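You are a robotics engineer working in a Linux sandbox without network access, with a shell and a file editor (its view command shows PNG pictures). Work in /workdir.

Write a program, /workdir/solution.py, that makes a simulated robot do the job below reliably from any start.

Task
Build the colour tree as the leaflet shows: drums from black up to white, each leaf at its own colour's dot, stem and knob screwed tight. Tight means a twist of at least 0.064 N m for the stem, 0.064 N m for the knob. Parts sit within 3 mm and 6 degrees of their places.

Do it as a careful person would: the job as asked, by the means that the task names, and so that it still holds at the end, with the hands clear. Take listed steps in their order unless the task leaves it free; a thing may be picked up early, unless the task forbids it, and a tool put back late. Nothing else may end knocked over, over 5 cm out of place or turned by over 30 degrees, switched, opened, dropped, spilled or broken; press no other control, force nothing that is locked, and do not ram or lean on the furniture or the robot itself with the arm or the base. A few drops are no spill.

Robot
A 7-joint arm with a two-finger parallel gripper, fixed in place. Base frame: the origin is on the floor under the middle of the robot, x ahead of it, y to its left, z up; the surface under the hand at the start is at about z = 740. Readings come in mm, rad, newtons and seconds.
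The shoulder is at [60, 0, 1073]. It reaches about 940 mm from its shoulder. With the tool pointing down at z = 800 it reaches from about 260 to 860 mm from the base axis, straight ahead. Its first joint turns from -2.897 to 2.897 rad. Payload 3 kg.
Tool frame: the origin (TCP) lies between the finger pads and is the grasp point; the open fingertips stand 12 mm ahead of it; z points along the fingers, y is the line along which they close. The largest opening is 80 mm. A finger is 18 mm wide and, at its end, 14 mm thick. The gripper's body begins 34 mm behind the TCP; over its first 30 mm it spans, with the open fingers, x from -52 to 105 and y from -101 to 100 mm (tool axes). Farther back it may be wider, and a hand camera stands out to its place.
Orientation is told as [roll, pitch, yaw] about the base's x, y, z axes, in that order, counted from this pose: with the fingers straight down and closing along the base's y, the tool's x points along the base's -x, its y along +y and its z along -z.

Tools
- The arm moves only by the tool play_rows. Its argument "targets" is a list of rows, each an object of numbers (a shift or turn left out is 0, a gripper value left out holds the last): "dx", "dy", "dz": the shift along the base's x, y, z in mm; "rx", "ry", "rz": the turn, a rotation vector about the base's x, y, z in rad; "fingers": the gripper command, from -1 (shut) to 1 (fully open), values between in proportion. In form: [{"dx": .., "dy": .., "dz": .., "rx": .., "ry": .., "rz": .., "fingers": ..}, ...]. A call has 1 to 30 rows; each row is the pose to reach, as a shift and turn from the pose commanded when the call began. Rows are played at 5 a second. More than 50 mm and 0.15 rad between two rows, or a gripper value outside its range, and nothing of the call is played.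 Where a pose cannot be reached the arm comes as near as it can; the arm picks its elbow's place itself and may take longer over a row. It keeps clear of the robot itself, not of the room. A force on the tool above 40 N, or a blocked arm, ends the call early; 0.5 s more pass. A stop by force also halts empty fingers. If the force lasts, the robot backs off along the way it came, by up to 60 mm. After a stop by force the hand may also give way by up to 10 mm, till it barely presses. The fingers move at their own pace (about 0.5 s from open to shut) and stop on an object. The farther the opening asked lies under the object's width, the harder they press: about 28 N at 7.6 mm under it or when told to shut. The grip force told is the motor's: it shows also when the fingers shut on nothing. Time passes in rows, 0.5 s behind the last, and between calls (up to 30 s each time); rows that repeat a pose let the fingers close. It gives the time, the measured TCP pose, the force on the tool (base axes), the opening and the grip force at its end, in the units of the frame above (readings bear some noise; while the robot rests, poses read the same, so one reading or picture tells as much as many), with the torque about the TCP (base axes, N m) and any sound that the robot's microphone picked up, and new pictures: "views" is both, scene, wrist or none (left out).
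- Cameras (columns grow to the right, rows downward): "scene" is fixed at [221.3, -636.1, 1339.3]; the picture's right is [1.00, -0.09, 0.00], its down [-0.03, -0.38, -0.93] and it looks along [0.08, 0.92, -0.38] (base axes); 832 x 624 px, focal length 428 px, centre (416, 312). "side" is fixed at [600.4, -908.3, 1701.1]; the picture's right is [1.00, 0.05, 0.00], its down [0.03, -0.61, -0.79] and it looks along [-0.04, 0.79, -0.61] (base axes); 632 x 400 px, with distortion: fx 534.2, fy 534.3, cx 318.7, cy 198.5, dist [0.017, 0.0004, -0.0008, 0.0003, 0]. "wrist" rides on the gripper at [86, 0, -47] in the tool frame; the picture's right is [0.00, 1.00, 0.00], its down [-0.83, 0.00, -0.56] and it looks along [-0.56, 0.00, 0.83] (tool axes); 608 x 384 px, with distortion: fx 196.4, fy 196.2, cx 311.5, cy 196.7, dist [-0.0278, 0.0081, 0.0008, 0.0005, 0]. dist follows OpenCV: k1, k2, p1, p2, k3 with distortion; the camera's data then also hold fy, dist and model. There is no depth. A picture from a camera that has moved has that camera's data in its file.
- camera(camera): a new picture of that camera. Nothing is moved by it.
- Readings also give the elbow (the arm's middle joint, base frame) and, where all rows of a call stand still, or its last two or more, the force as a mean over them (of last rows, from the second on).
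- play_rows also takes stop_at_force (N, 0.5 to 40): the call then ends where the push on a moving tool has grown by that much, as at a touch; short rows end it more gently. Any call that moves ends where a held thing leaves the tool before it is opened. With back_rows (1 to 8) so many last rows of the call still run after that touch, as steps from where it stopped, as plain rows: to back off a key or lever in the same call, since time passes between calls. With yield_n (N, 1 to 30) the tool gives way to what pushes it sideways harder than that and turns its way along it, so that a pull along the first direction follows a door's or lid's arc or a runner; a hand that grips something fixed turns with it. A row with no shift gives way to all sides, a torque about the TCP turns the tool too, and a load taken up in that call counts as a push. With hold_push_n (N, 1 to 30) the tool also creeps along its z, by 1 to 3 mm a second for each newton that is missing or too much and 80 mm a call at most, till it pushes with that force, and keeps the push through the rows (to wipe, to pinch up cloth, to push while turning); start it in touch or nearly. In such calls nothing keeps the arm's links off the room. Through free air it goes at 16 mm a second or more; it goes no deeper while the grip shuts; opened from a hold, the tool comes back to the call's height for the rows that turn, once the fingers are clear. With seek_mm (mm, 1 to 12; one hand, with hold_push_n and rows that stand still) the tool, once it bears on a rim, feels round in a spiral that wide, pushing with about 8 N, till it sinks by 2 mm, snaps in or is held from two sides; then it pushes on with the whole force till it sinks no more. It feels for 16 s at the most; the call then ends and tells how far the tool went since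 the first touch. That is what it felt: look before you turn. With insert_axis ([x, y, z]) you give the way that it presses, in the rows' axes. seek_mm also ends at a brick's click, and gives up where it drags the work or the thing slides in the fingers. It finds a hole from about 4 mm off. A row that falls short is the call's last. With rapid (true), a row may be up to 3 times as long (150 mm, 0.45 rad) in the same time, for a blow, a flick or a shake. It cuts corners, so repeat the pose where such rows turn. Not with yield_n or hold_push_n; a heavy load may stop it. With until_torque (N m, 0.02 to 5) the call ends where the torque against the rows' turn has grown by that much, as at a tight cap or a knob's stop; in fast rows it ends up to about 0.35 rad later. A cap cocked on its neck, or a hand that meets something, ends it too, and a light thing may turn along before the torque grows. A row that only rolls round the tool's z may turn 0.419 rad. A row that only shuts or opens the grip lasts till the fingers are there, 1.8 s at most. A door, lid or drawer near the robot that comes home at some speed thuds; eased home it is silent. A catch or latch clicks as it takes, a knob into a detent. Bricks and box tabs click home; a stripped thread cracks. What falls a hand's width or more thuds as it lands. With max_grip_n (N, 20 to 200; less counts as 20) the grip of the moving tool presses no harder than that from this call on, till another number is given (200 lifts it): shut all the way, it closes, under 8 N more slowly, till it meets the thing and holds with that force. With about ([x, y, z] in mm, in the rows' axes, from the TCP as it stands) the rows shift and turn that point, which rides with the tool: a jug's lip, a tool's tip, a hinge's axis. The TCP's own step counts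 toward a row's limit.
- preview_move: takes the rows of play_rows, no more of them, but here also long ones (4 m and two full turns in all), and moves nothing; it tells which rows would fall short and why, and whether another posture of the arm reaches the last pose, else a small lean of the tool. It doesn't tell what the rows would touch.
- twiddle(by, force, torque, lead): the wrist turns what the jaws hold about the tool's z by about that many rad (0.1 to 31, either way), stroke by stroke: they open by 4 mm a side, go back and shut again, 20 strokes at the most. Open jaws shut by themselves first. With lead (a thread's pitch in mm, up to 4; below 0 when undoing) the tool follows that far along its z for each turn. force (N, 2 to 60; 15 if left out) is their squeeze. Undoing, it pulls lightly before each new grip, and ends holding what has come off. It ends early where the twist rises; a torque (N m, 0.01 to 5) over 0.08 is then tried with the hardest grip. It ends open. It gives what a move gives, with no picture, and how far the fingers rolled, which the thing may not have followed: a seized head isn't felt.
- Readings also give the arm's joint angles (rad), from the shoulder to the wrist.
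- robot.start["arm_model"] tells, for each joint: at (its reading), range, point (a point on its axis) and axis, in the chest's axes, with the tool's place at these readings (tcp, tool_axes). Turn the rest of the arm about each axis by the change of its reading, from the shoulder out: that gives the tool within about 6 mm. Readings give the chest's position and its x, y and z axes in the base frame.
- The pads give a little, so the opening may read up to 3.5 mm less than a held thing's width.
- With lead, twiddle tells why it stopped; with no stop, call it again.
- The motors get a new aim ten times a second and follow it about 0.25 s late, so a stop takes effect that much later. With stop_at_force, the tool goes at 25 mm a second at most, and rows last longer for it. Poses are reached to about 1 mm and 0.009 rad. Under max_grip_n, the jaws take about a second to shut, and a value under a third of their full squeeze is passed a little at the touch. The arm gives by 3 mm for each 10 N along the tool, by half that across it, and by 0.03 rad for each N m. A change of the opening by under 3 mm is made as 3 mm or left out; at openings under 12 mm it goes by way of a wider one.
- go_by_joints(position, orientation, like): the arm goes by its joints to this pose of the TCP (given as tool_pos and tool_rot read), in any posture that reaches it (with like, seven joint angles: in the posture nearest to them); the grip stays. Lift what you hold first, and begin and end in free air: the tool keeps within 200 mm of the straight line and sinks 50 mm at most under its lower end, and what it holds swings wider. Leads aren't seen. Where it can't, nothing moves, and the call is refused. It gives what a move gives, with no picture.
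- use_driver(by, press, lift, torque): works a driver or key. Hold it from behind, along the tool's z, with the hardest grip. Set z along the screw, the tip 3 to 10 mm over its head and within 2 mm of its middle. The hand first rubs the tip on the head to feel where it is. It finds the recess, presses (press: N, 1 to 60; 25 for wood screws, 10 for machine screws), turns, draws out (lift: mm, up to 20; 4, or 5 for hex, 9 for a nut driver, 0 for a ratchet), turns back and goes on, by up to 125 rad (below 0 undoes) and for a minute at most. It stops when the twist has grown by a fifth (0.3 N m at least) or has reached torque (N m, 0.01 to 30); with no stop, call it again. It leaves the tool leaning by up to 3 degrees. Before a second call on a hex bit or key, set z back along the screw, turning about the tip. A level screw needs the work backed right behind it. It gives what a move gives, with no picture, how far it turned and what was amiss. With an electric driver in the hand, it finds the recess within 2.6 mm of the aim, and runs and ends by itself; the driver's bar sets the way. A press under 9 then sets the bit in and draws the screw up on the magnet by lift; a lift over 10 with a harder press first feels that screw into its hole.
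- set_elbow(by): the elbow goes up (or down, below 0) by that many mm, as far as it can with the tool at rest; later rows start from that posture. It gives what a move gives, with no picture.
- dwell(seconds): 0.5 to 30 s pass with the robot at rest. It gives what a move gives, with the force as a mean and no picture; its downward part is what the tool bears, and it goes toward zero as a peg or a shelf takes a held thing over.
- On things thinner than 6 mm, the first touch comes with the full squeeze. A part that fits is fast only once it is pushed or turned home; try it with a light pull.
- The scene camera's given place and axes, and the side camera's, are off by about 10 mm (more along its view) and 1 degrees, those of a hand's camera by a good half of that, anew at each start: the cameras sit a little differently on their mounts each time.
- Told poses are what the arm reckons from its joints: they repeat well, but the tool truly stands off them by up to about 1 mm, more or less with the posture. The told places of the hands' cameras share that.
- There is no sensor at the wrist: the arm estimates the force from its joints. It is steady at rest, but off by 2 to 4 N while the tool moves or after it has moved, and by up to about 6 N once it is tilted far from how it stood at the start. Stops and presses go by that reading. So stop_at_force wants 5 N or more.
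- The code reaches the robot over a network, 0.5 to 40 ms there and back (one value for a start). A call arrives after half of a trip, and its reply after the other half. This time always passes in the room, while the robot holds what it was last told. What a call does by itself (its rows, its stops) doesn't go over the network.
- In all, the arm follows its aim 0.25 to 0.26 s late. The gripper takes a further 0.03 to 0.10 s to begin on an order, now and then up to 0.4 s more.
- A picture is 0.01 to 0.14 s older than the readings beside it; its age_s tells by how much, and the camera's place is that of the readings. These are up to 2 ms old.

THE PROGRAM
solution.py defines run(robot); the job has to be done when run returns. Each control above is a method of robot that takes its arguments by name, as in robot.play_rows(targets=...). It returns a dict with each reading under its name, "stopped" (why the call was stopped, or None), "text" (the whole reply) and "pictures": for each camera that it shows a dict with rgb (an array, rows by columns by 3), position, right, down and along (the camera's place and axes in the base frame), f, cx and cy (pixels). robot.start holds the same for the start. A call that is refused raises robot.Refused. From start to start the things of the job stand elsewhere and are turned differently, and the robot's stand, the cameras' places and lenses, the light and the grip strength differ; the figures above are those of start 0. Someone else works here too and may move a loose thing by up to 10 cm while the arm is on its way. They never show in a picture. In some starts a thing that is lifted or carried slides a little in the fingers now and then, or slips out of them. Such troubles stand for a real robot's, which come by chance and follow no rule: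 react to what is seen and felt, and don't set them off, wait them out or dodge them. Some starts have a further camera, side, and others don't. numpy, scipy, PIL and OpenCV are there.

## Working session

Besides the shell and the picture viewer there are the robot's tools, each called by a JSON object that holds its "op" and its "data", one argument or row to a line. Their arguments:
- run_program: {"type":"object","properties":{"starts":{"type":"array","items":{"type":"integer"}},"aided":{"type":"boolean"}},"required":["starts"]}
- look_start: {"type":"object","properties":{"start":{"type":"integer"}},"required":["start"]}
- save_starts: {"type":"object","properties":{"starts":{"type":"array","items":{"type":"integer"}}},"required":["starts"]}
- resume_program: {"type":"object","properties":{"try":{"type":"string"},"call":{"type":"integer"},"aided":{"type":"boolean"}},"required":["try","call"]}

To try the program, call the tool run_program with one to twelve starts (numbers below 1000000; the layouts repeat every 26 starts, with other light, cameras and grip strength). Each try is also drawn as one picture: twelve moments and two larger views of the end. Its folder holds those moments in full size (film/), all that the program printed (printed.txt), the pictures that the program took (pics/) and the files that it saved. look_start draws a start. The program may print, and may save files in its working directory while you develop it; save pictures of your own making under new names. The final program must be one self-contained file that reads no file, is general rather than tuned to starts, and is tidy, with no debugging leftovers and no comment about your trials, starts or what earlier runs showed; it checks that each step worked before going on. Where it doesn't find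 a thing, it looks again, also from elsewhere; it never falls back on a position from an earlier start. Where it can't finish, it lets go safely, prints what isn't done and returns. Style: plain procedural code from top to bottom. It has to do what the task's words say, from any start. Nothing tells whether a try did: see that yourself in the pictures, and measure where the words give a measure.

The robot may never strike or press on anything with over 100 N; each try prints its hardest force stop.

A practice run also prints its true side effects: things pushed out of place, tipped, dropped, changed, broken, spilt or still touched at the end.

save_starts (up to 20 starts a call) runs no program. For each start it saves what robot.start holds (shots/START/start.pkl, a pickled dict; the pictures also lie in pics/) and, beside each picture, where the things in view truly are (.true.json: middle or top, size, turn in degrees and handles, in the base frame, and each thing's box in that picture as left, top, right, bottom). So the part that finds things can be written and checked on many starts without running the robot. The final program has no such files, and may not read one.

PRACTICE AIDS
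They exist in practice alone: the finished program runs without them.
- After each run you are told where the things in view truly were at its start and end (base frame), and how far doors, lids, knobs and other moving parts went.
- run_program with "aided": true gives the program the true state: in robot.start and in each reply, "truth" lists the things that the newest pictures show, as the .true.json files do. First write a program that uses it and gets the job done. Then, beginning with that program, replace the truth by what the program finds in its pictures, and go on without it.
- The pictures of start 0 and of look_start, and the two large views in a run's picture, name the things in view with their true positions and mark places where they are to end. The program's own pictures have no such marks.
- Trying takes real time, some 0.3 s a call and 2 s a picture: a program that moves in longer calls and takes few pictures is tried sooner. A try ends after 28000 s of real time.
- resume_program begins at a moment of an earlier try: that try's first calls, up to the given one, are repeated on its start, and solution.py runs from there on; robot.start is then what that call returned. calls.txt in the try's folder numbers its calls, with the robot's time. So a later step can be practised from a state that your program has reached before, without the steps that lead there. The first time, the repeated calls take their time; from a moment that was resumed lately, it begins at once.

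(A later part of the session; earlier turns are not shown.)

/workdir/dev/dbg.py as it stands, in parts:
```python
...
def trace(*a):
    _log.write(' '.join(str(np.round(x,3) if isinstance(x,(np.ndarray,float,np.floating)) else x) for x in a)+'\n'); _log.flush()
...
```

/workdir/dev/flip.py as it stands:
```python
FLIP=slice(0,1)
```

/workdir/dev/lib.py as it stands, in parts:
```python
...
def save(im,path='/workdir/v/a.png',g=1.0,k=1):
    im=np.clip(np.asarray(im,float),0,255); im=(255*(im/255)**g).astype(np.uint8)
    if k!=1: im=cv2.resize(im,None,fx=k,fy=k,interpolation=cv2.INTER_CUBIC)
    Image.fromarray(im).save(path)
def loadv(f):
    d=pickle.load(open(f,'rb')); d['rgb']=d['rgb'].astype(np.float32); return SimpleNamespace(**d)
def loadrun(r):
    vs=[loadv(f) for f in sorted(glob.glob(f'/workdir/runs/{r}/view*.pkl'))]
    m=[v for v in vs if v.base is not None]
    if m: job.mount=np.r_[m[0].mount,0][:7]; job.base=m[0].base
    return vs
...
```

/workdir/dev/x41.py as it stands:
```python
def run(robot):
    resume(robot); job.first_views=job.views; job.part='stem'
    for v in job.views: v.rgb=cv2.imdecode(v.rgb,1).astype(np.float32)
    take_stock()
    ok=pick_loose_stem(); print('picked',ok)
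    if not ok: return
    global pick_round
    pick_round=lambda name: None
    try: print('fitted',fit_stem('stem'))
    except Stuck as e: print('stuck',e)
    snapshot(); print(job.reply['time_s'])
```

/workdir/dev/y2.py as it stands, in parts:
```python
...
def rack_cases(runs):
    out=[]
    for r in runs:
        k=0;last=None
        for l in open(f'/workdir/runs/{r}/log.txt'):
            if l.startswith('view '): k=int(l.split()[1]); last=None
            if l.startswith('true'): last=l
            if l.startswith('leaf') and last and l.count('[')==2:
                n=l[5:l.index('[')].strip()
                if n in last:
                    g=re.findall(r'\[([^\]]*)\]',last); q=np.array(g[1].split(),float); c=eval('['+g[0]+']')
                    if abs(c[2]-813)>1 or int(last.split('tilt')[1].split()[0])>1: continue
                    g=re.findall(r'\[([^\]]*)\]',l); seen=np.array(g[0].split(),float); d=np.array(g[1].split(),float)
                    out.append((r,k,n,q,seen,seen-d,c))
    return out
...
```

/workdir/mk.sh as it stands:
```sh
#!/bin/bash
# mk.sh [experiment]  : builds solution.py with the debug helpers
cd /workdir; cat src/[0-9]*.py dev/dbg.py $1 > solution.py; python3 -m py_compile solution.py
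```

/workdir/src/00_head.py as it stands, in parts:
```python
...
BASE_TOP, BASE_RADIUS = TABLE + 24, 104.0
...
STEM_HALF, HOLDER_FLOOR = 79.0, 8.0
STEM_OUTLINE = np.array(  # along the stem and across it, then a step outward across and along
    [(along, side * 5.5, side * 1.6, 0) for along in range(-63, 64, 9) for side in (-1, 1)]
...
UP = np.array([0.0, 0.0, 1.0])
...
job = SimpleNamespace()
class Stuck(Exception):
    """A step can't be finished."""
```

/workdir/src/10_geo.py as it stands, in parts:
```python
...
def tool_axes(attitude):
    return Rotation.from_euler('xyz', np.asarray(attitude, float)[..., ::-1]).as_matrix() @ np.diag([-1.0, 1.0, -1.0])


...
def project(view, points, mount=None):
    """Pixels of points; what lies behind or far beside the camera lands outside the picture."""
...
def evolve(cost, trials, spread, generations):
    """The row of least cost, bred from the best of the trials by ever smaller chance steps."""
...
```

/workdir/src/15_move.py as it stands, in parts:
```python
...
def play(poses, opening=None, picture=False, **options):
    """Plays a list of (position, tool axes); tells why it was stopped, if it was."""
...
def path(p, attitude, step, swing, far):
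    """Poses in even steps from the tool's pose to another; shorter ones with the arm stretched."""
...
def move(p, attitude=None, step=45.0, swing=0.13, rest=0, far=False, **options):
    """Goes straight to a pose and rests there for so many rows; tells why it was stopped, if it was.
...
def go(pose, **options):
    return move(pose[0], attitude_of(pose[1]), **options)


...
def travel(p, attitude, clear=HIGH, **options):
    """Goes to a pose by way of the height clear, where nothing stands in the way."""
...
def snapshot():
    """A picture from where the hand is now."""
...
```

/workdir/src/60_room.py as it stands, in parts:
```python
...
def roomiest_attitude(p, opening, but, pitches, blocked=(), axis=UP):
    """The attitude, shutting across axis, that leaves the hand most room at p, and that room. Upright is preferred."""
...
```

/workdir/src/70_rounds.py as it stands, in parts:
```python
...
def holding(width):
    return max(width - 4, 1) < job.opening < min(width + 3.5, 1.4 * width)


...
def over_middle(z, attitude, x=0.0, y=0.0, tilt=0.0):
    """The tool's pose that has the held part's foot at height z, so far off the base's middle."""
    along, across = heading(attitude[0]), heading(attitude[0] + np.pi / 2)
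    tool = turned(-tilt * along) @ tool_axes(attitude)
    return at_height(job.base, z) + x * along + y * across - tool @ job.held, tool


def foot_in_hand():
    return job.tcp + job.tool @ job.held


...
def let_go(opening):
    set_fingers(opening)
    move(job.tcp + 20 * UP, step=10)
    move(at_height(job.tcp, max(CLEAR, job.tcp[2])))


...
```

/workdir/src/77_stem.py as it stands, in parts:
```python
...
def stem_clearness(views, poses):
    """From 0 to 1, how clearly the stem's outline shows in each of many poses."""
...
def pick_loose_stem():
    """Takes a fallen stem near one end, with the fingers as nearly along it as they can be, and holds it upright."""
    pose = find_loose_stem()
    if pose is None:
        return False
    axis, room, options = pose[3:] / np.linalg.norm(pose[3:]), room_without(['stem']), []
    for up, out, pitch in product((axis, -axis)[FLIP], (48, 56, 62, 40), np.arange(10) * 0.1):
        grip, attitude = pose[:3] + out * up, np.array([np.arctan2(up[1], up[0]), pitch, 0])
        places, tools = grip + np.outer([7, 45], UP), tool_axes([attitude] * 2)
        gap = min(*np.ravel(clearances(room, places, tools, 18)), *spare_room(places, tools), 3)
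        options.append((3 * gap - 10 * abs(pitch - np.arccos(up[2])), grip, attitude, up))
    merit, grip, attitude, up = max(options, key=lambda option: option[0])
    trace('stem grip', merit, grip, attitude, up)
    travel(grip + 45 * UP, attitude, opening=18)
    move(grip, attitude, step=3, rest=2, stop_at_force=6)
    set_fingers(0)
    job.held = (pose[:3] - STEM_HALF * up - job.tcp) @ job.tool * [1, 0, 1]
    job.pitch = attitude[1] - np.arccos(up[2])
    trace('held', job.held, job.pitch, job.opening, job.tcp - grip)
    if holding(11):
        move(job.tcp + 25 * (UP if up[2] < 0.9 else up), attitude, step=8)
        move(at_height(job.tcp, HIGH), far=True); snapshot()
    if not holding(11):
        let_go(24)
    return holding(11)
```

{"op": "resume_program", "data": {
  "try": "044_start110",
  "call": 47
}}

```text
start 110: the program ran to its end; ended at 361 s after 113 calls; force stops 0; side effects: none; picture: runs/047_start110/film.png
truly, at the start (base frame, mm): red colour leaf middle [750.0, 237.0, 813.0], turned -123.0 degrees; orange colour leaf middle [406.0, 584.0, 813.0], turned -141.0 degrees; yellow colour leaf middle [814.0, 196.0, 813.0], turned -123.0 degrees; lime colour leaf middle [477.0, 495.0, 813.0], turned -141.0 degrees; green colour leaf middle [382.0, 613.0, 813.0], turned -141.0 degrees; teal colour leaf middle [787.0, 223.0, 813.0], turned -123.0 degrees; light blue colour leaf middle [454.0, 524.0, 813.0], turned -141.0 degrees; dark blue colour leaf middle [846.0, 175.0, 813.0], turned -123.0 degrees; purple colour leaf middle [718.0, 258.0, 813.0], turned -123.0 degrees; pink colour leaf middle [430.0, 554.0, 813.0], turned -141.0 degrees; black drum middle [624.0, 142.0, 752.0], turned 66.0 degrees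; dark grey drum middle [255.0, 422.0, 752.0], turned 113.0 degrees; mid grey drum middle [163.0, 502.0, 752.0], turned -40.0 degrees; pale grey drum middle [471.0, 196.0, 752.0], turned -37.0 degrees; white drum middle [283.0, 493.0, 752.0], turned 105.0 degrees; crown disc middle [727.0, 95.0, 747.0], turned 176.0 degrees
truly, at the end (base frame, mm): red colour leaf middle [750.0, 237.0, 813.0], turned -123.0 degrees; orange colour leaf middle [406.0, 584.0, 813.0], turned -141.0 degrees; yellow colour leaf middle [814.0, 196.0, 813.0], turned -123.0 degrees; lime colour leaf middle [477.0, 495.0, 813.0], turned -141.0 degrees; green colour leaf middle [382.0, 613.0, 813.0], turned -141.0 degrees; teal colour leaf middle [787.0, 223.0, 813.0], turned -123.0 degrees; light blue colour leaf middle [454.0, 524.0, 813.0], turned -141.0 degrees; dark blue colour leaf middle [846.0, 175.0, 813.0], turned -123.0 degrees; purple colour leaf middle [718.0, 258.0, 813.0], turned -123.0 degrees; pink colour leaf middle [430.0, 554.0, 813.0], turned -141.0 degrees; black drum middle [624.0, 142.0, 752.0], turned 66.0 degrees; dark grey drum middle [255.0, 422.0, 752.0], turned 113.0 degrees; mid grey drum middle [163.0, 502.0, 752.0], turned -40.0 degrees; pale grey drum middle [471.0, 196.0, 752.0], turned -37.0 degrees; white drum middle [283.0, 493.0, 752.0], turned 105.0 degrees; crown disc middle [727.0, 95.0, 747.0], turned 176.0 degrees
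picked True
stuck the stem turns without getting tight
361.2
```

```bash
cd /workdir && grep -A100 "^held" runs/047_start110/log.txt | cut -c1-200 | head -70
```

```text
held [115.095   0.     71.074] -1.068 11.1 [-0.225  0.367  7.213]
play [239.3 514.1 779.8] [3.553 0.497 0.   ] err [ 0.9 -0.8 -0.3] F [1.2, 0.1, -0.8] 11.1  t 225.4 q3 0.101
play [ 238.6  513.9 1074.9] [3.55  0.499 0.002] err [-0.7 -0.2 -0.1] F [0.9, 2.9, -1.1] 11.1  t 227.3 q3 0.293
view 15
attitude [ 0.997 -1.068  0.   ] 30.0 90.142
play [ 556.6  341.5 1075.2] [ 0.997 -1.063  0.   ] err [0.418 0.193 0.5  ] F [2.4, 0.6, -0.5] 11.1  t 233.5 q3 -0.061
play [556.6 341.3 920.5] [ 0.993 -1.07   0.005] err [ 0.418 -0.007 -0.6  ] F [0.6, 0.5, 1.1] 11.1  t 235.2 q3 -0.168
play [556.6 341.2 919.3] [ 0.991 -1.07   0.005] err [ 0.418 -0.107  0.2  ] F [0.9, 0.5, 1.2] 11.1  t 236.3 q3 -0.168
view 16
base [560.026 346.245   0.164] [ 0.151 -0.78   0.004] 4 4 0.079
play [547.7 346.2 914.7] [ 0.998 -1.063 -0.002] err [-0.232  0.248 -0.4  ] F [2.7, 0.4, -0.7] 11.1  t 237.2 q3 -0.162
play [548.  346.3 897.4] [ 0.998 -1.063 -0.003] err [0.068 0.348 4.3  ] F [1.3, -1.0, 1.1] 11.1 stopped in row 6: the force on the tool changed by as much a t 239.1 q3 -0.166
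slid stem -1.732
play [547.8 346.  901.5] [ 0.992 -1.07   0.005] err [-0.134  0.039  0.132] F [1.3, -0.7, -0.2] 11.1  t 239.8 q3 -0.166
in hand stem [111.773  -0.66   73.533] [113.581  -0.003  70.232] 0.336
play [555.9 340.  901.9] [ 0.995 -1.042  0.003] err [-0.47  -0.59   0.276] F [1.8, 1.2, 0.0] 11.2  t 241.2 q3 -0.168
play [556.5 340.3 897.7] [ 0.995 -1.042  0.002] err [ 0.13  -0.29  12.076] F [1.2, 0.5, 3.3] 11.2 stopped in row 4: the force on the tool changed by as much a t 242.5 q3 -0.168
felt stem 0 764.095 [1.2, 0.5, 3.3] True
play [555.6 340.3 897.3] [ 1.    -1.04   0.002] err [-0.77  -0.29   2.081] F [0.8, 0.2, 5.2] 11.2  t 246.8 q3 -0.166
play [555.5 340.2 897.3] [ 1.    -1.037  0.002] err [-0.87  -0.39  11.676] F [2.1, 0.6, 1.4] 11.2 stopped in row 3: the force on the tool changed by as much a t 247.9 q3 -0.166
felt stem 0 763.661 [2.1, 0.6, 1.4] True
play [555.9 340.6 897. ] [ 1.002 -1.046 -0.005] err [-0.47   0.01   2.215] F [1.4, 1.7, 5.7] 11.2  t 252.2 q3 -0.166
play [556.2 341.2 897. ] [ 0.993 -1.044  0.004] err [-0.17   0.61  11.376] F [1.1, 3.3, 1.4] 11.2 stopped in row 3: the force on the tool changed by as much a t 253.4 q3 -0.166
felt stem 0 763.41 [1.1, 3.3, 1.4] True
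play [555.9 339.7 917.1] [ 1.002 -1.035 -0.006] err [-0.47  -0.89  -0.524] F [0.8, 1.9, -1.2] 11.2  t 254.9 q3 -0.161
view 17
base [559.866 346.185   0.164] [-0.16 -0.06  0.  ] 3 3 0.098
play [547.9 345.7 914.1] [ 1.002 -1.035 -0.006] err [ 0.09  -0.255  0.476] F [-0.2, 2.7, 0.7] 11.2  t 255.8 q3 -0.155
play [548.3 346.2 896.7] [ 0.997 -1.042  0.   ] err [0.49  0.245 5.076] F [1.3, 0.7, 3.0] 11.2 stopped in row 6: the force on the tool changed by as much a t 257.6 q3 -0.159
slid stem -0.905
play [547.1 345.4 900.6] [ 0.997 -1.042  0.   ] err [-0.709 -0.553 -0.119] F [1.4, 0.7, 0.3] 11.2  t 258.3 q3 -0.159
in hand stem [113.188  -1.468  69.389] [110.993  -0.003  73.077] 0.289
play [556.2 340.5 900.9] [ 1.008 -1.068 -0.011] err [-0.039 -0.074  0.309] F [2.4, 0.4, 1.9] 11.2  t 259.6 q3 -0.168
play [556.5 340.2 896.5] [ 1.005 -1.072 -0.007] err [ 0.261 -0.374 11.909] F [2.5, 0.9, 1.6] 11.2 stopped in row 4: the force on the tool changed by as much a t 261.0 q3 -0.169
felt stem 0 763.915 [2.5, 0.9, 1.6] True
play [556.  341.  896.5] [ 0.998 -1.07   0.002] err [-0.239  0.426  2.494] F [3.9, 2.6, 5.7] 11.2  t 265.3 q3 -0.168
play [556.3 341.1 896.4] [ 0.998 -1.07   0.002] err [ 0.061  0.526 11.809] F [4.0, 2.3, 0.2] 11.2 stopped in row 3: the force on the tool changed by as much a t 266.4 q3 -0.166
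felt stem 0 763.801 [4.0, 2.3, 0.2] True
play [555.6 340.8 896.1] [ 0.998 -1.07  -0.005] err [-0.639  0.226  2.208] F [2.4, 1.9, 5.7] 11.2  t 270.7 q3 -0.166
play [555.3 340.7 896. ] [ 1.004 -1.072 -0.012] err [-0.939  0.126 11.409] F [3.3, 1.5, 1.6] 11.2 stopped in row 3: the force on the tool changed by as much a t 271.8 q3 -0.168
felt stem 0 763.416 [3.3, 1.5, 1.6] True
play [555.5 340.2 916.1] [ 0.99  -1.068  0.005] err [-0.739 -0.374 -0.491] F [1.1, 0.4, -0.4] 11.2  t 273.3 q3 -0.161
view 18
base [559.82  345.906   0.166] [-0.046 -0.279  0.001] 3 3 0.048
play [547.7 345.5 912.2] [ 0.99  -1.068  0.005] err [-0.093 -0.22  -0.391] F [3.3, 0.6, 1.5] 11.2  t 274.2 q3 -0.155
play [548.1 345.8 895.9] [ 0.997 -1.066  0.005] err [0.307 0.08  5.309] F [1.5, 1.1, 1.1] 11.2 stopped in row 6: the force on the tool changed by as much a t 276.2 q3 -0.159
slid stem -0.724
play [547.5 345.8 899.4] [ 0.983 -1.075  0.012] err [-0.296  0.077 -0.468] F [1.6, -0.4, 0.6] 11.2  t 276.9 q3 -0.159
in hand stem [112.566  10.983  69.064] [112.55   -0.001  69.037] 0.242
play [557.1 341.1 899.7] [ 0.983 -1.075  0.012] err [ 0.072 -0.485 -0.17 ] F [0.8, 2.2, 1.4] 11.2  t 278.2 q3 -0.164
play [557.4 341.6 895.6] [ 0.983 -1.075  0.012] err [ 0.372  0.015 11.73 ] F [3.1, 1.8, 2.9] 11.2 stopped in row 4: the force on the tool changed by as much a t 279.5 q3 -0.164
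felt stem 1.5 763.761 [3.1, 1.8, 2.9] True
play [556.1 342.1 895.1] [ 1.011 -1.07  -0.014] err [-0.928  0.515  1.969] F [-0.8, 2.9, 7.5] 11.2  t 283.9 q3 -0.164
play [556.1 342.3 895. ] [ 1.016 -1.074 -0.019] err [-0.928  0.715 11.13 ] F [-1.1, 1.9, 2.5] 11.2 stopped in row 3: the force on the tool changed by as much a t 285.0 q3 -0.164
felt stem 1.5 763.158 [-1.1, 1.9, 2.5] True
play [556.9 341.6 894.9] [ 0.998 -1.068  0.003] err [-0.128  0.015  2.372] F [0.3, 1.2, 6.1] 11.2  t 289.3 q3 -0.161
play [556.8 341.4 894.6] [ 0.998 -1.064  0.002] err [-0.228 -0.185 10.73 ] F [2.2, -0.7, 2.4] 11.2 stopped in row 3: the force on the tool changed by as much a t 290.4 q3 -0.161
felt stem 1.5 762.688 [2.2, -0.7, 2.4] True
play [556.2 340.4 915.5] [ 0.995 -1.066  0.005] err [-0.014  0.075 -0.37 ] F [2.8, 0.8, -0.9] 11.2  t 291.9 q3 -0.157
view 19
base [559.647 346.351   0.164] [-0.174  0.445 -0.002] 3 3 0.122
play [547.3 346.  911.4] [ 0.988 -1.077  0.014] err [-0.34  -0.195 -0.47 ] F [3.4, -1.2, -0.3] 11.2  t 292.9 q3 -0.152
play [547.8 345.9 894.4] [ 0.986 -1.072  0.005] err [ 0.16  -0.295  4.53 ] F [2.4, 0.4, 0.4] 11.2 stopped in row 6: the force on the tool changed by as much a t 294.9 q3 -0.155
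slid stem -1.462
play [547.8 345.7 898.4] [ 0.997 -1.07   0.003] err [ 0.158 -0.492 -0.008] F [1.4, -0.3, -0.5] 11.2  t 295.6 q3 -0.155
in hand stem [111.231  11.485  68.459] [111.259   0.003  68.352] 0.193
play [554.9 339.6 898.7] [ 0.997 -1.07   0.003] err [-0.37   0.031  0.283] F [1.6, 0.3, -0.3] 11.2  t 296.7 q3 -0.161
play [554.9 340.4 894.1] [ 0.998 -1.07   0.002] err [-0.37   0.831 11.683] F [2.2, -0.2, 0.1] 11.2 stopped in row 5: the force on the tool changed by as much a t 298.1 q3 -0.161
felt stem -1.5 763.687 [2.2, -0.2, 0.1] True
play [555.5 339.7 893.6] [ 1.002 -1.071 -0.002] err [0.23  0.131 1.996] F [1.7, 3.6, 5.6] 11.2  t 302.4 q3 -0.161
```

```bash
cd /workdir && grep -A200 "^held" runs/047_start110/log.txt | cut -c1-260 | tail -22 | grep -v "^play"; python3 - <<'EOF'
exec(open('/workdir/dev/lib.py').read())
vs=loadrun('047_start110'); print(len(vs))
ims=[cv2.resize((255*(v.rgb[20:330,200:420]/255)**0.7),None,fx=2,fy=2,interpolation=cv2.INTER_CUBIC) for v in (vs[14],vs[15],vs[17],vs[-2])]
save(np.hstack(ims))
EOF
```

```text
base [559.65  346.449   0.163] [-0.089  0.253 -0.001] 3 3 0.161
slid stem -3.6
in hand stem [104.623  13.036  68.401] [106.285   0.011  65.501] 0.2
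felt stem -3 762.54 [1.3, 2.3, -0.5] True
felt stem -3 760.221 [2.1, 1.2, 0.4] True
felt stem -3 757.14 [3.4, 2.5, 0.7] True
twiddle | time_s: 352.4; tool_pos: [559.3, 345.9, 886.1]; ft_force: [-0.1, 2.1, -1.8]; mean force: [-0.09, 2.12, -1.76]; wrist_torque: [-0.56, -0.03, -0.34]; opening: 0.0; grip_force: 15.7; fingers rolled: 0.0; strokes: 0; stopped: the jaws are shut, and hold 
twiddle | time_s: 354.4; tool_pos: [559.3, 345.9, 886.1]; ft_force: [0.1, 2.3, -1.8]; mean force: [-0.12, 2.14, -1.77]; wrist_torque: [-0.56, -0.02, -0.34]; opening: 0.0; grip_force: 15.8; fingers rolled: 0.0; strokes: 0; stopped: the jaws are shut, and hold n
twiddle | time_s: 356.4; tool_pos: [559.3, 345.9, 886.1]; ft_force: [-0.2, 2.2, -1.9]; mean force: [-0.14, 2.17, -1.77]; wrist_torque: [-0.56, -0.05, -0.35]; opening: 0.0; grip_force: 15.5; fingers rolled: 0.0; strokes: 0; stopped: the jaws are shut, and hold 
twiddle | time_s: 358.4; tool_pos: [559.3, 345.9, 886.1]; ft_force: [-0.2, 2.2, -1.9]; mean force: [-0.15, 2.15, -1.78]; wrist_torque: [-0.56, -0.05, -0.34]; opening: 0.0; grip_force: 15.7; fingers rolled: 0.0; strokes: 0; stopped: the jaws are shut, and hold 
twiddle | time_s: 360.4; tool_pos: [559.3, 345.9, 886.1]; ft_force: [-0.1, 2.2, -1.7]; mean force: [-0.11, 2.17, -1.78]; wrist_torque: [-0.56, -0.05, -0.32]; opening: 0.0; grip_force: 15.2; fingers rolled: 0.0; strokes: 0; stopped: the jaws are shut, and hold 
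view 22
22
```

View /workdir/v/a.png

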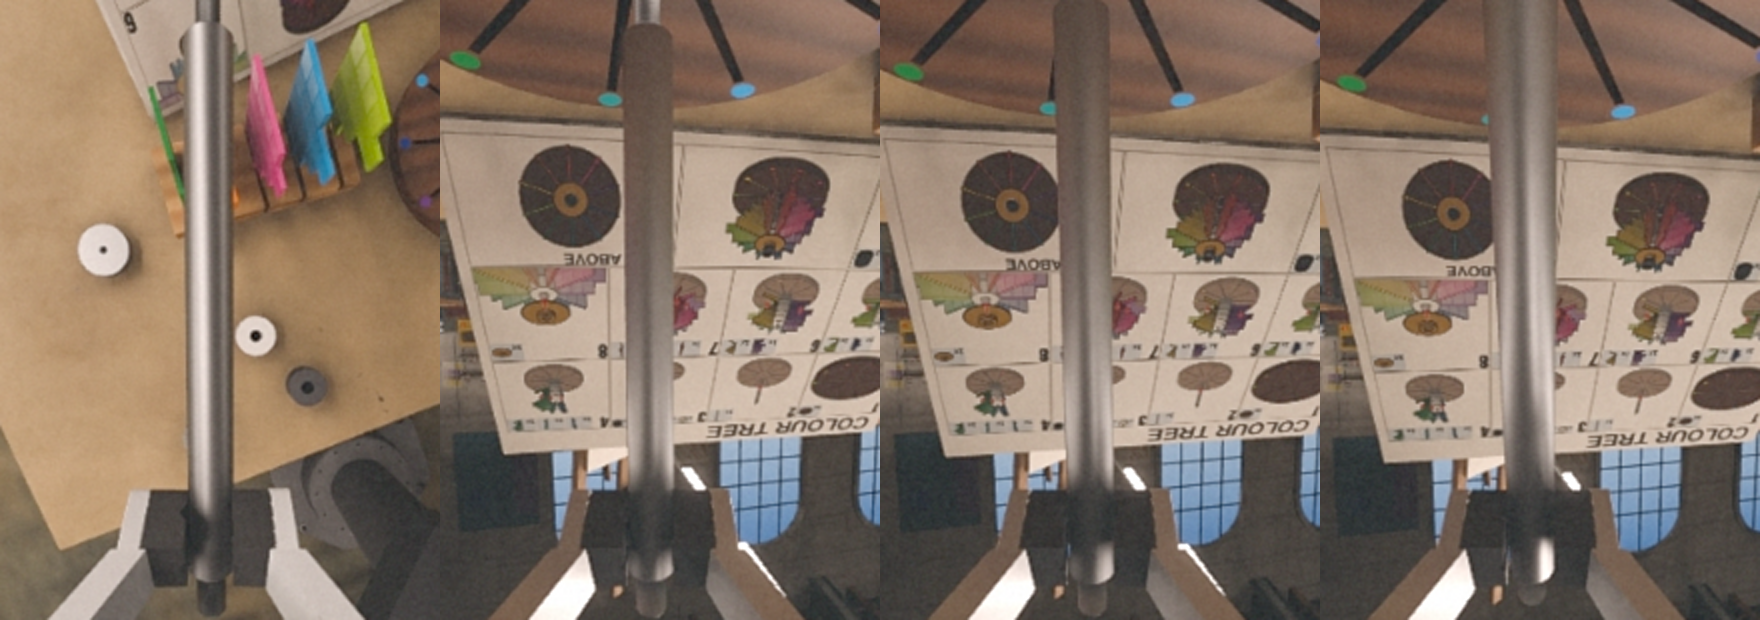

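```bash
cd /workdir && python3 - <<'EOF'
exec(open('/workdir/dev/lib.py').read())
vs=loadrun('047_start110')
def fit(v,held,up):
    # params: foot x,z in tool, angle
    def poses(r):
        a=np.c_[np.sin(r[:,2]),0*r[:,2],np.cos(r[:,2])]
        foot=np.c_[r[:,0],r[:,3],r[:,1]]
        return np.c_[v.tcp+(foot-79*a)@v.tool.T, a@v.tool.T]
    r0=np.array([held[0],held[2],up,0])
    tr=r0+np.random.default_rng(0).normal(size=(3000,4))*[5,5,0.05,0.5]
    import types
    b=evolve(lambda r:-stem_clearness([v],poses(r)),tr,np.array([1,1,0.01,0.3]),20)
    a=np.array([np.sin(b[2]),np.cos(b[2])]); off=b[0]*a[1]-b[1]*a[0]
    return b,stem_clearness([v],poses(b[None])),off
in_sight0=in_sight
def in_sight(v,p):
    uv=project(v,p); return (uv[...,1]>2)&(uv[...,1]<340)
for k in range(14,20):
    print(k,fit(vs[k],[115,0,71],1.068))
ims=[cv2.resize((255*(v.rgb[0:110,270:350]/255)**0.7),None,fx=5,fy=5,interpolation=cv2.INTER_CUBIC) for v in (vs[14],vs[15],vs[16],vs[17])]
save(np.hstack(ims))
EOF
```

```text
14 (array([114.333,  67.234,   1.096,   1.581]), array([0.756]), np.float64(-7.574633680383386))
15 (array([114.562,  72.29 ,   1.025,   0.242]), array([0.703]), np.float64(-2.3042086568217854))
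16 (array([115.372,  71.897,   1.027,  -0.285]), array([0.645]), np.float64(-1.897869568936997))
17 (array([118.072,  74.477,   1.011,  -0.729]), array([0.616]), np.float64(-0.4722360998126831))
18 (array([112.777,  60.681,   1.14 ,   0.047]), array([0.579]), np.float64(-8.038771674748688))
19 (array([105.762,  65.866,   1.134,   0.114]), array([0.58]), np.float64(-14.886861230314977))
```

View /workdir/v/a.png

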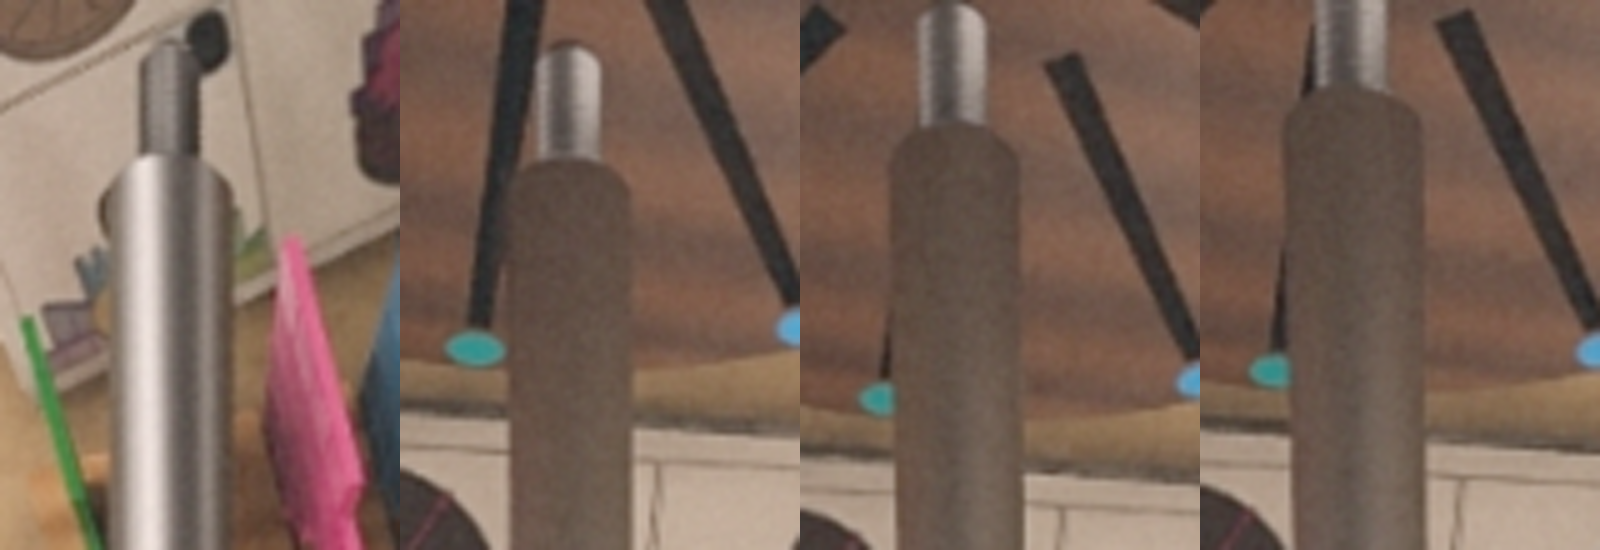

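```bash
cd /workdir && python3 - <<'EOF'
import sys; sys.path.insert(0,'/workdir/dev'); from ed import *
sub('src/77_stem.py',"""    if not holding(11):
        let_go(24)
    return holding(11)
""","""    if holding(11):
        right_in_fingers()
    if not holding(11):
        let_go(24)
    return holding(11)


def right_in_fingers():
    \"\"\"Stands the stem on the base and turns the hand upright about the spot where the pads pinch it.\"\"\"
    up = UP @ tool_axes((0, job.pitch, 0))
    pinch = job.held + (PINCH - job.held) @ up * up
    lowest = over_middle(BASE_TOP, (job.attitude[0], job.pitch, 0))[0]
    attitude = roomiest_attitude(lowest, 22, ['stem'], [job.pitch])[0]
    travel(over_middle(BASE_TOP + 15, attitude, 0, 13)[0], attitude)
    go(over_middle(BASE_TOP - 8, attitude, 0, 13), step=3, stop_at_force=6)
    pivot = job.tcp + job.tool @ pinch
    trace('pinch', pinch, pivot, foot_in_hand())
    tools = [tool_axes(attitude * [1, share, 0]) for share in np.linspace(1, 0, 20)]
    play([(pivot - tool @ pinch, tool) for tool in tools], hold_push_n=10, insert_axis=[0, 0, -1])
    job.held, job.pitch = pinch + (job.tcp[2] - pinch[2] - BASE_TOP) * UP, 0.0
    trace('righted', job.held)
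    move(job.tcp + 20 * UP, step=8); snapshot()
""")
sub('src/00_head.py',"STEM_OUTLINE = np","PINCH = np.array([3.0, 0.0, 8.0])\nSTEM_OUTLINE = np")
EOF
./mk.sh "dev/st.py dev/flip.py dev/x41.py"
```

```text
(no output)
```

{"op": "resume_program", "data": {
  "try": "044_start110",
  "call": 47
}}

```text
start 110: the program ran to its end; ended at 223 s after 43 calls; force stops 1, the hardest at 52 N; side effects: none; picture: runs/048_start110/film.png
truly, at the start (base frame, mm): red colour leaf middle [750.0, 237.0, 813.0], turned -123.0 degrees; orange colour leaf middle [406.0, 584.0, 813.0], turned -141.0 degrees; yellow colour leaf middle [814.0, 196.0, 813.0], turned -123.0 degrees; lime colour leaf middle [477.0, 495.0, 813.0], turned -141.0 degrees; green colour leaf middle [382.0, 613.0, 813.0], turned -141.0 degrees; teal colour leaf middle [787.0, 223.0, 813.0], turned -123.0 degrees; light blue colour leaf middle [454.0, 524.0, 813.0], turned -141.0 degrees; dark blue colour leaf middle [846.0, 175.0, 813.0], turned -123.0 degrees; purple colour leaf middle [718.0, 258.0, 813.0], turned -123.0 degrees; pink colour leaf middle [430.0, 554.0, 813.0], turned -141.0 degrees; black drum middle [624.0, 142.0, 752.0], turned 66.0 degrees; dark grey drum middle [255.0, 422.0, 752.0], turned 113.0 degrees; mid grey drum middle [163.0, 502.0, 752.0], turned -40.0 degrees; pale grey drum middle [471.0, 196.0, 752.0], turned -37.0 degrees; white drum middle [283.0, 493.0, 752.0], turned 105.0 degrees; crown disc middle [727.0, 95.0, 747.0], turned 176.0 degrees
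truly, at the end (base frame, mm): red colour leaf middle [750.0, 237.0, 813.0], turned -123.0 degrees; orange colour leaf middle [413.0, 590.0, 813.0], turned -141.0 degrees; yellow colour leaf middle [814.0, 196.0, 813.0], turned -123.0 degrees; lime colour leaf middle [477.0, 495.0, 813.0], turned -141.0 degrees; green colour leaf middle [382.0, 613.0, 813.0], turned -141.0 degrees; teal colour leaf middle [787.0, 223.0, 813.0], turned -123.0 degrees; light blue colour leaf middle [454.0, 524.0, 813.0], turned -141.0 degrees; dark blue colour leaf middle [846.0, 175.0, 813.0], turned -123.0 degrees; purple colour leaf middle [718.0, 258.0, 813.0], turned -123.0 degrees; pink colour leaf middle [430.0, 554.0, 813.0], turned -141.0 degrees; black drum middle [624.0, 142.0, 752.0], turned 66.0 degrees; dark grey drum middle [255.0, 422.0, 752.0], turned 113.0 degrees; mid grey drum middle [163.0, 502.0, 752.0], turned -40.0 degrees; pale grey drum middle [471.0, 196.0, 752.0], turned -37.0 degrees; white drum middle [283.0, 493.0, 752.0], turned 105.0 degrees; crown disc middle [727.0, 95.0, 747.0], turned 176.0 degrees
picked False
```

```bash
cd /workdir && grep -A100 "^held" runs/048_start110/log.txt | cut -c1-330 | head -50
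```

```text
held [125.255  -0.     55.012] -1.575 0.0 [ 1.578  6.056 60.75 ]
play [327.9 558.7 827.5] [ 0.405 -0.028  0.003] err [-0.8 -0.2 -0.7] F [0.0, 1.6, 0.5] 24.0  t 221.9 q3 0.061
play [327.5 557.9 954.8] [ 0.405 -0.021  0.009] err [-0.4 -0.8 -0.2] F [1.0, 1.5, -1.9] 24.0  t 223.0 q3 0.094
```

```bash
cd /workdir && python3 - <<'EOF'
import sys; sys.path.insert(0,'/workdir/dev'); from ed import *
sub('src/77_stem.py',"(axis, -axis)[FLIP]","(axis, -axis)")
sub('src/77_stem.py',"""        options.append((3 * gap - 10 * abs(pitch - np.arccos(up[2])), grip, attitude, up))
    merit, grip, attitude, up = max(options, key=lambda option: option[0])
    trace('stem grip', merit, grip, attitude, up)
""","""        options.append((3 * gap - 10 * abs(pitch - np.arccos(up[2])), gap, grip, attitude, up))
    _, gap, grip, attitude, up = max(options, key=lambda option: option[0])
    trace('stem grip', gap, grip, attitude, up)
    if gap < -5:
        raise Stuck('the stem lies where the hand cannot get at it')
""")
EOF
./mk.sh "dev/st.py dev/x41.py"
```

```text
(no output)
```

{"op": "resume_program", "data": {
  "try": "044_start110",
  "call": 47
}}

```text
start 110: the program ran to its end; ended at 365 s after 115 calls; force stops 0; side effects: tree stem is still touched; picture: runs/049_start110/film.png
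truly, at the start (base frame, mm): red colour leaf middle [750.0, 237.0, 813.0], turned -123.0 degrees; orange colour leaf middle [406.0, 584.0, 813.0], turned -141.0 degrees; yellow colour leaf middle [814.0, 196.0, 813.0], turned -123.0 degrees; lime colour leaf middle [477.0, 495.0, 813.0], turned -141.0 degrees; green colour leaf middle [382.0, 613.0, 813.0], turned -141.0 degrees; teal colour leaf middle [787.0, 223.0, 813.0], turned -123.0 degrees; light blue colour leaf middle [454.0, 524.0, 813.0], turned -141.0 degrees; dark blue colour leaf middle [846.0, 175.0, 813.0], turned -123.0 degrees; purple colour leaf middle [718.0, 258.0, 813.0], turned -123.0 degrees; pink colour leaf middle [430.0, 554.0, 813.0], turned -141.0 degrees; black drum middle [624.0, 142.0, 752.0], turned 66.0 degrees; dark grey drum middle [255.0, 422.0, 752.0], turned 113.0 degrees; mid grey drum middle [163.0, 502.0, 752.0], turned -40.0 degrees; pale grey drum middle [471.0, 196.0, 752.0], turned -37.0 degrees; white drum middle [283.0, 493.0, 752.0], turned 105.0 degrees; crown disc middle [727.0, 95.0, 747.0], turned 176.0 degrees
truly, at the end (base frame, mm): red colour leaf middle [750.0, 237.0, 813.0], turned -123.0 degrees; orange colour leaf middle [406.0, 584.0, 813.0], turned -141.0 degrees; yellow colour leaf middle [814.0, 196.0, 813.0], turned -123.0 degrees; lime colour leaf middle [477.0, 495.0, 813.0], turned -141.0 degrees; green colour leaf middle [382.0, 613.0, 813.0], turned -141.0 degrees; teal colour leaf middle [787.0, 223.0, 813.0], turned -123.0 degrees; light blue colour leaf middle [454.0, 524.0, 813.0], turned -141.0 degrees; dark blue colour leaf middle [846.0, 175.0, 813.0], turned -123.0 degrees; purple colour leaf middle [718.0, 258.0, 813.0],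 turned -123.0 degrees; pink colour leaf middle [430.0, 554.0, 813.0], turned -141.0 degrees; black drum middle [624.0, 142.0, 752.0], turned 66.0 degrees; dark grey drum middle [255.0, 422.0, 752.0], turned 113.0 degrees; mid grey drum middle [163.0, 502.0, 752.0], turned -40.0 degrees; pale grey drum middle [471.0, 196.0, 752.0], turned -37.0 degrees; white drum middle [283.0, 493.0, 752.0], turned 105.0 degrees; crown disc middle [727.0, 95.0, 747.0], turned 176.0 degrees
picked True
fitted False
365.0
```

```bash
cd /workdir && grep -A100 "^stem grip" runs/049_start110/log.txt | cut -c1-330 | head -50
```

```text
stem grip 3 [238.127 514.464 748.123] [-2.733  0.5    0.   ] [-0.918 -0.397 -0.005]
play [ 236.1  518.1 1075.3] [3.302 0.47  0.004] err [-0.281  0.003  0.3  ] F [0.4, 1.3, -1.0] 80.0  t 219.6 q3 0.302
play [ 237.9  514.5 1075.2] [3.551 0.506 0.002] err [-0.227  0.036  0.2  ] F [1.1, 2.6, 1.9] 80.0  t 220.5 q3 0.272
play [238.  513.8 793. ] [ 3.548  0.504 -0.   ] err [-0.127 -0.664 -0.123] F [1.1, 2.4, 2.2] 17.7  t 222.8 q3 0.11
play [237.8 514.3 755.1] [3.548 0.503 0.   ] err [-0.327 -0.164  6.977] F [0.3, 0.6, 0.7] 17.7 stopped in row 15: the force on the tool changed by as much  t 226.3 q3 0.093
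held [115.461  -0.     70.938] -1.075 10.9 [-0.327 -0.164  6.977]
play [238.  514.  779.5] [3.552 0.492 0.001] err [ 0.2 -0.3 -0.6] F [1.7, 2.0, -1.4] 10.9  t 228.7 q3 0.113
play [ 237.7  513.7 1074.8] [3.553 0.492 0.003] err [-0.3 -0.3 -0.2] F [0.7, 1.5, -1.5] 10.9  t 230.8 q3 0.307
view 15
attitude [ 0.997 -1.075  0.   ] 30.0 92.051
play [ 545.7  348.5 1075.5] [ 0.997 -1.073 -0.   ] err [0.825 0.736 0.5  ] F [3.5, 0.9, -0.9] 10.9  t 237.0 q3 -0.042
play [544.8 347.1 914. ] [ 0.997 -1.077  0.002] err [-0.075 -0.664 -0.304] F [1.2, -0.7, 0.1] 10.9  t 238.7 q3 -0.148
play [545.4 348.1 898. ] [ 0.997 -1.075 -0.   ] err [0.525 0.336 6.696] F [1.9, 1.5, 0.1] 10.9 stopped in row 8: the force on the tool changed by as much a t 240.9 q3 -0.15
pinch [2.093 0.    9.678] [549.48  354.413 891.555] [549.454 354.372 762.694]
play [551.2 357.3 902.6] [ 0.995 -0.017 -0.002] err [0.584 1.129 1.367] F [2.3, 3.5, 10.2] 11.5  t 245.4 q3 -0.525
righted [  2.093   0.    138.6  ]
play [550.3 356.4 917.1] [ 0.993 -0.016  0.   ] err [-0.9 -0.9 -5.5] F [0.8, 0.3, -1.3] 11.4  t 246.5 q3 -0.534
short ['joint angles: [1.136, 0.414, -0.534, 2.002, 0.3, 0.787, -0.565]']
play [551.5 357.8 922.2] [ 0.995 -0.016  0.   ] err [ 0.3  0.5 -0.4] F [1.1, 0.5, -2.1] 11.4  t 247.4 q3 -0.536
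view 16
attitude [1.001 0.    0.   ] 30.0 128.377
play [551.6 357.7 964.7] [ 0.995 -0.014 -0.   ] err [ 0.1  0.  -0.3] F [2.2, 1.8, -0.8] 11.4  t 248.9 q3 -0.555
play [561.3 349.2 965. ] [1.004 0.005 0.   ] err [0.295 0.412 0.   ] F [2.6, 1.7, -2.6] 11.4  t 249.6 q3 -0.555
elbow [ 0.653  0.305 -0.047  1.944  0.016  0.899 -0.403] [561.3 349.  965.7] [1.002 0.007 0.   ] 251.2
play [560.5 349.1 923.9] [ 1.002 -0.002  0.004] err [-0.505  0.312 -0.7  ] F [2.1, 1.6, -1.5] 11.4  t 252.3 q3 -0.038
play [561.5 348.8 922.1] [ 1.002 -0.004 -0.003] err [ 0.495  0.012 -0.5  ] F [-0.1, 2.0, -0.6] 11.4  t 253.4 q3 -0.042
view 17
base [559.694 347.048   0.16 ] [-0.181  0.023  0.001] 10 10 0.096
play [552.7 354.2 918.5] [ 1.004 -0.004 -0.004] err [ 0.296 -0.007 -0.1  ] F [1.0, 1.1, -1.9] 11.4  t 254.4 q3 -0.037
play [552.7 354.9 902.9] [ 1.004 -0.004 -0.004] err [0.296 0.693 6.3  ] F [1.3, 2.3, 0.8] 11.4 stopped in row 6: the force on the tool changed by as much a t 256.2 q3 -0.033
slid stem 0.294
play [551.6 353.3 907.1] [1.003 0.    0.005] err [-0.806 -0.907  0.206] F [1.3, 1.2, -1.4] 11.4  t 256.9 q3 -0.03
in hand stem [  0.929   0.034 138.898] [  2.094   0.001 138.894] 0.423
play [560.9 349.  907.2] [0.993 0.009 0.   ] err [0.073 0.186 0.314] F [1.8, 1.9, -0.3] 11.4  t 258.2 q3 -0.037
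play [560.7 348.9 902.8] [0.995 0.009 0.002] err [-0.127  0.086 11.914] F [3.3, 0.4, 2.7] 11.4 stopped in row 4: the force on the tool changed by as much a t 259.5 q3 -0.035
felt stem 0 763.916 [3.3, 0.4, 2.7] True
play [560.7 348.9 902.5] [1.002 0.009 0.   ] err [-0.127  0.086  2.198] F [1.1, 2.0, 2.8] 11.5  t 263.8 q3 -0.028
play [561.3 349.5 902.4] [1.002 0.012 0.002] err [ 0.473  0.686 11.514] F [2.9, 1.8, 0.1] 11.5 stopped in row 3: the force on the tool changed by as much a t 265.0 q3 -0.026
felt stem 0 763.523 [2.9, 1.8, 0.1] True
play [560.4 348.5 902. ] [ 1.005  0.005 -0.002] err [-0.427 -0.314  2.091] F [1.5, 0.7, 4.2] 11.5  t 269.3 q3 -0.019
play [560.7 348.2 901.8] [1.005 0.003 0.   ] err [-0.127 -0.614 10.914] F [2.0, 1.2, 0.2] 11.4 stopped in row 3: the force on the tool changed by as much a t 270.4 q3 -0.017
felt stem 0 762.905 [2.0, 1.2, 0.2] True
play [560.2 347.9 922.7] [ 0.996  0.012 -0.005] err [-0.627 -0.914 -0.186] F [1.5, 0.5, -0.4] 11.4  t 271.9 q3 -0.021
view 18
base [559.653 347.039   0.159] [-0.041 -0.009 -0.001] 10 10 0.123
play [551.7 354.3 919.4] [0.997 0.016 0.002] err [-0.667  0.099  0.514] F [1.6, 0.1, 0.3] 11.4  t 273.1 q3 -0.012
play [552.8 354.9 901.5] [0.997 0.016 0.003] err [0.433 0.699 4.614] F [3.1, 0.9, 1.4] 11.4 stopped in row 6: the force on the tool changed by as much a t 275.1 q3 -0.009
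slid stem -1.365
play [551.5 353.7 905.1] [ 1.005  0.005 -0.002] err [-0.876 -0.507 -0.421] F [2.0, 1.5, -2.2] 11.4  t 275.9 q3 -0.009
in hand stem [  5.696  -0.209 137.591] [  0.951   0.005 137.533] 0.301
```

```bash
cd /workdir && grep "^felt\|^in hand\|^slid" runs/049_start110/log.txt | cut -c1-120; for r in runs/042*; do grep -m3 "felt stem" $r/log.txt | cut -c1-30 | tr '\n' ';'; echo; done; grep -B6 -m1 "in hand stem" runs/042_start92/log.txt | grep view; python3 - <<'EOF'
exec(open('/workdir/dev/lib.py').read())
import re
vs=loadrun('049_start110')
L=[vs[16]]
for r in ('042_start92','042_start93'):
    t=open(f'/workdir/runs/{r}/log.txt').read(); t=t[:t.index('in hand stem')]; n=int(re.findall(r'view (\d+)',t)[-1]); L.append(loadv(f'/workdir/runs/{r}/view{n:03d}.pkl'))
ims=[cv2.resize((255*(v.rgb[130:330,270:350]/255)**0.7),None,fx=5,fy=5,interpolation=cv2.INTER_CUBIC) for v in L]
save(np.hstack(ims))
EOF
```

```text
slid stem 0.294
in hand stem [  0.929   0.034 138.898] [  2.094   0.001 138.894] 0.423
felt stem 0 763.916 [3.3, 0.4, 2.7] True
felt stem 0 763.523 [2.9, 1.8, 0.1] True
felt stem 0 762.905 [2.0, 1.2, 0.2] True
slid stem -1.365
in hand stem [  5.696  -0.209 137.591] [  0.951   0.005 137.533] 0.301
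felt stem 0 764.202 [0.9, 1.1, 1.2] True
felt stem 0 763.595 [0.7, 0.8, -1.8] True
felt stem 0 762.921 [0.8, 0.0, 1.4] True
slid stem -1.287
in hand stem [ 11.936  -0.235 136.16 ] [  5.665   0.003 136.304] 0.265
felt stem 1.5 763.952 [0.2, 2.3, 0.3] True
felt stem 1.5 763.626 [0.0, 3.4, 0.4] True
felt stem 1.5 763.223 [2.9, 2.4, -0.2] True
slid stem -1.26
in hand stem [ 17.7    -0.659 134.493] [ 11.848   0.    134.902] 0.269
felt stem -1.5 764.366 [1.2, 0.5, 1.2] True
felt stem -1.5 763.552 [2.2, 0.5, -1.4] True
felt stem -1.5 762.366 [1.9, 3.0, 2.5] True
slid stem -1.732
in hand stem [ 25.253  -1.538 131.907] [ 17.503   0.    132.771] 0.235
felt stem 3 764.108 [0.3, 3.4, 0.0] True
felt stem 3 763.308 [1.6, 1.2, 0.9] True
felt stem 3 762.505 [1.8, 1.9, 1.9] True
in hand stem [ 32.336  -2.493 130.645] [ 25.253   0.    131.915] 0.225
felt stem -3 762.519 [0.5, 0.4, -0.3] True
felt stem -3 761.807 [2.3, 3.1, 1.3] True
felt stem -3 760.145 [0.4, 1.3, -0.1] True
felt stem 0 764.146 [-0.9, 0.3;felt stem 0 756.747 [1.1, 2.5,;
felt stem 0 756.96 [3.9, 3.3, ;
felt stem 0 756.2 [0.2, -0.4, ;
felt stem 0 764.166 [-0.8, 1.7;felt stem 0 756.57 [2.3, 2.9, ;
felt stem 0 756.86 [3.0, 3.6, ;
felt stem 0 756.861 [3.2, 1.0,;
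felt stem 0 756.943 [4.5, 4.5,;
felt stem 0 764.192 [0.2, -0.9;felt stem 0 763.992 [-0.6, 0.4;felt stem 0 763.694 [0.3, 0.8,;
view 18
```

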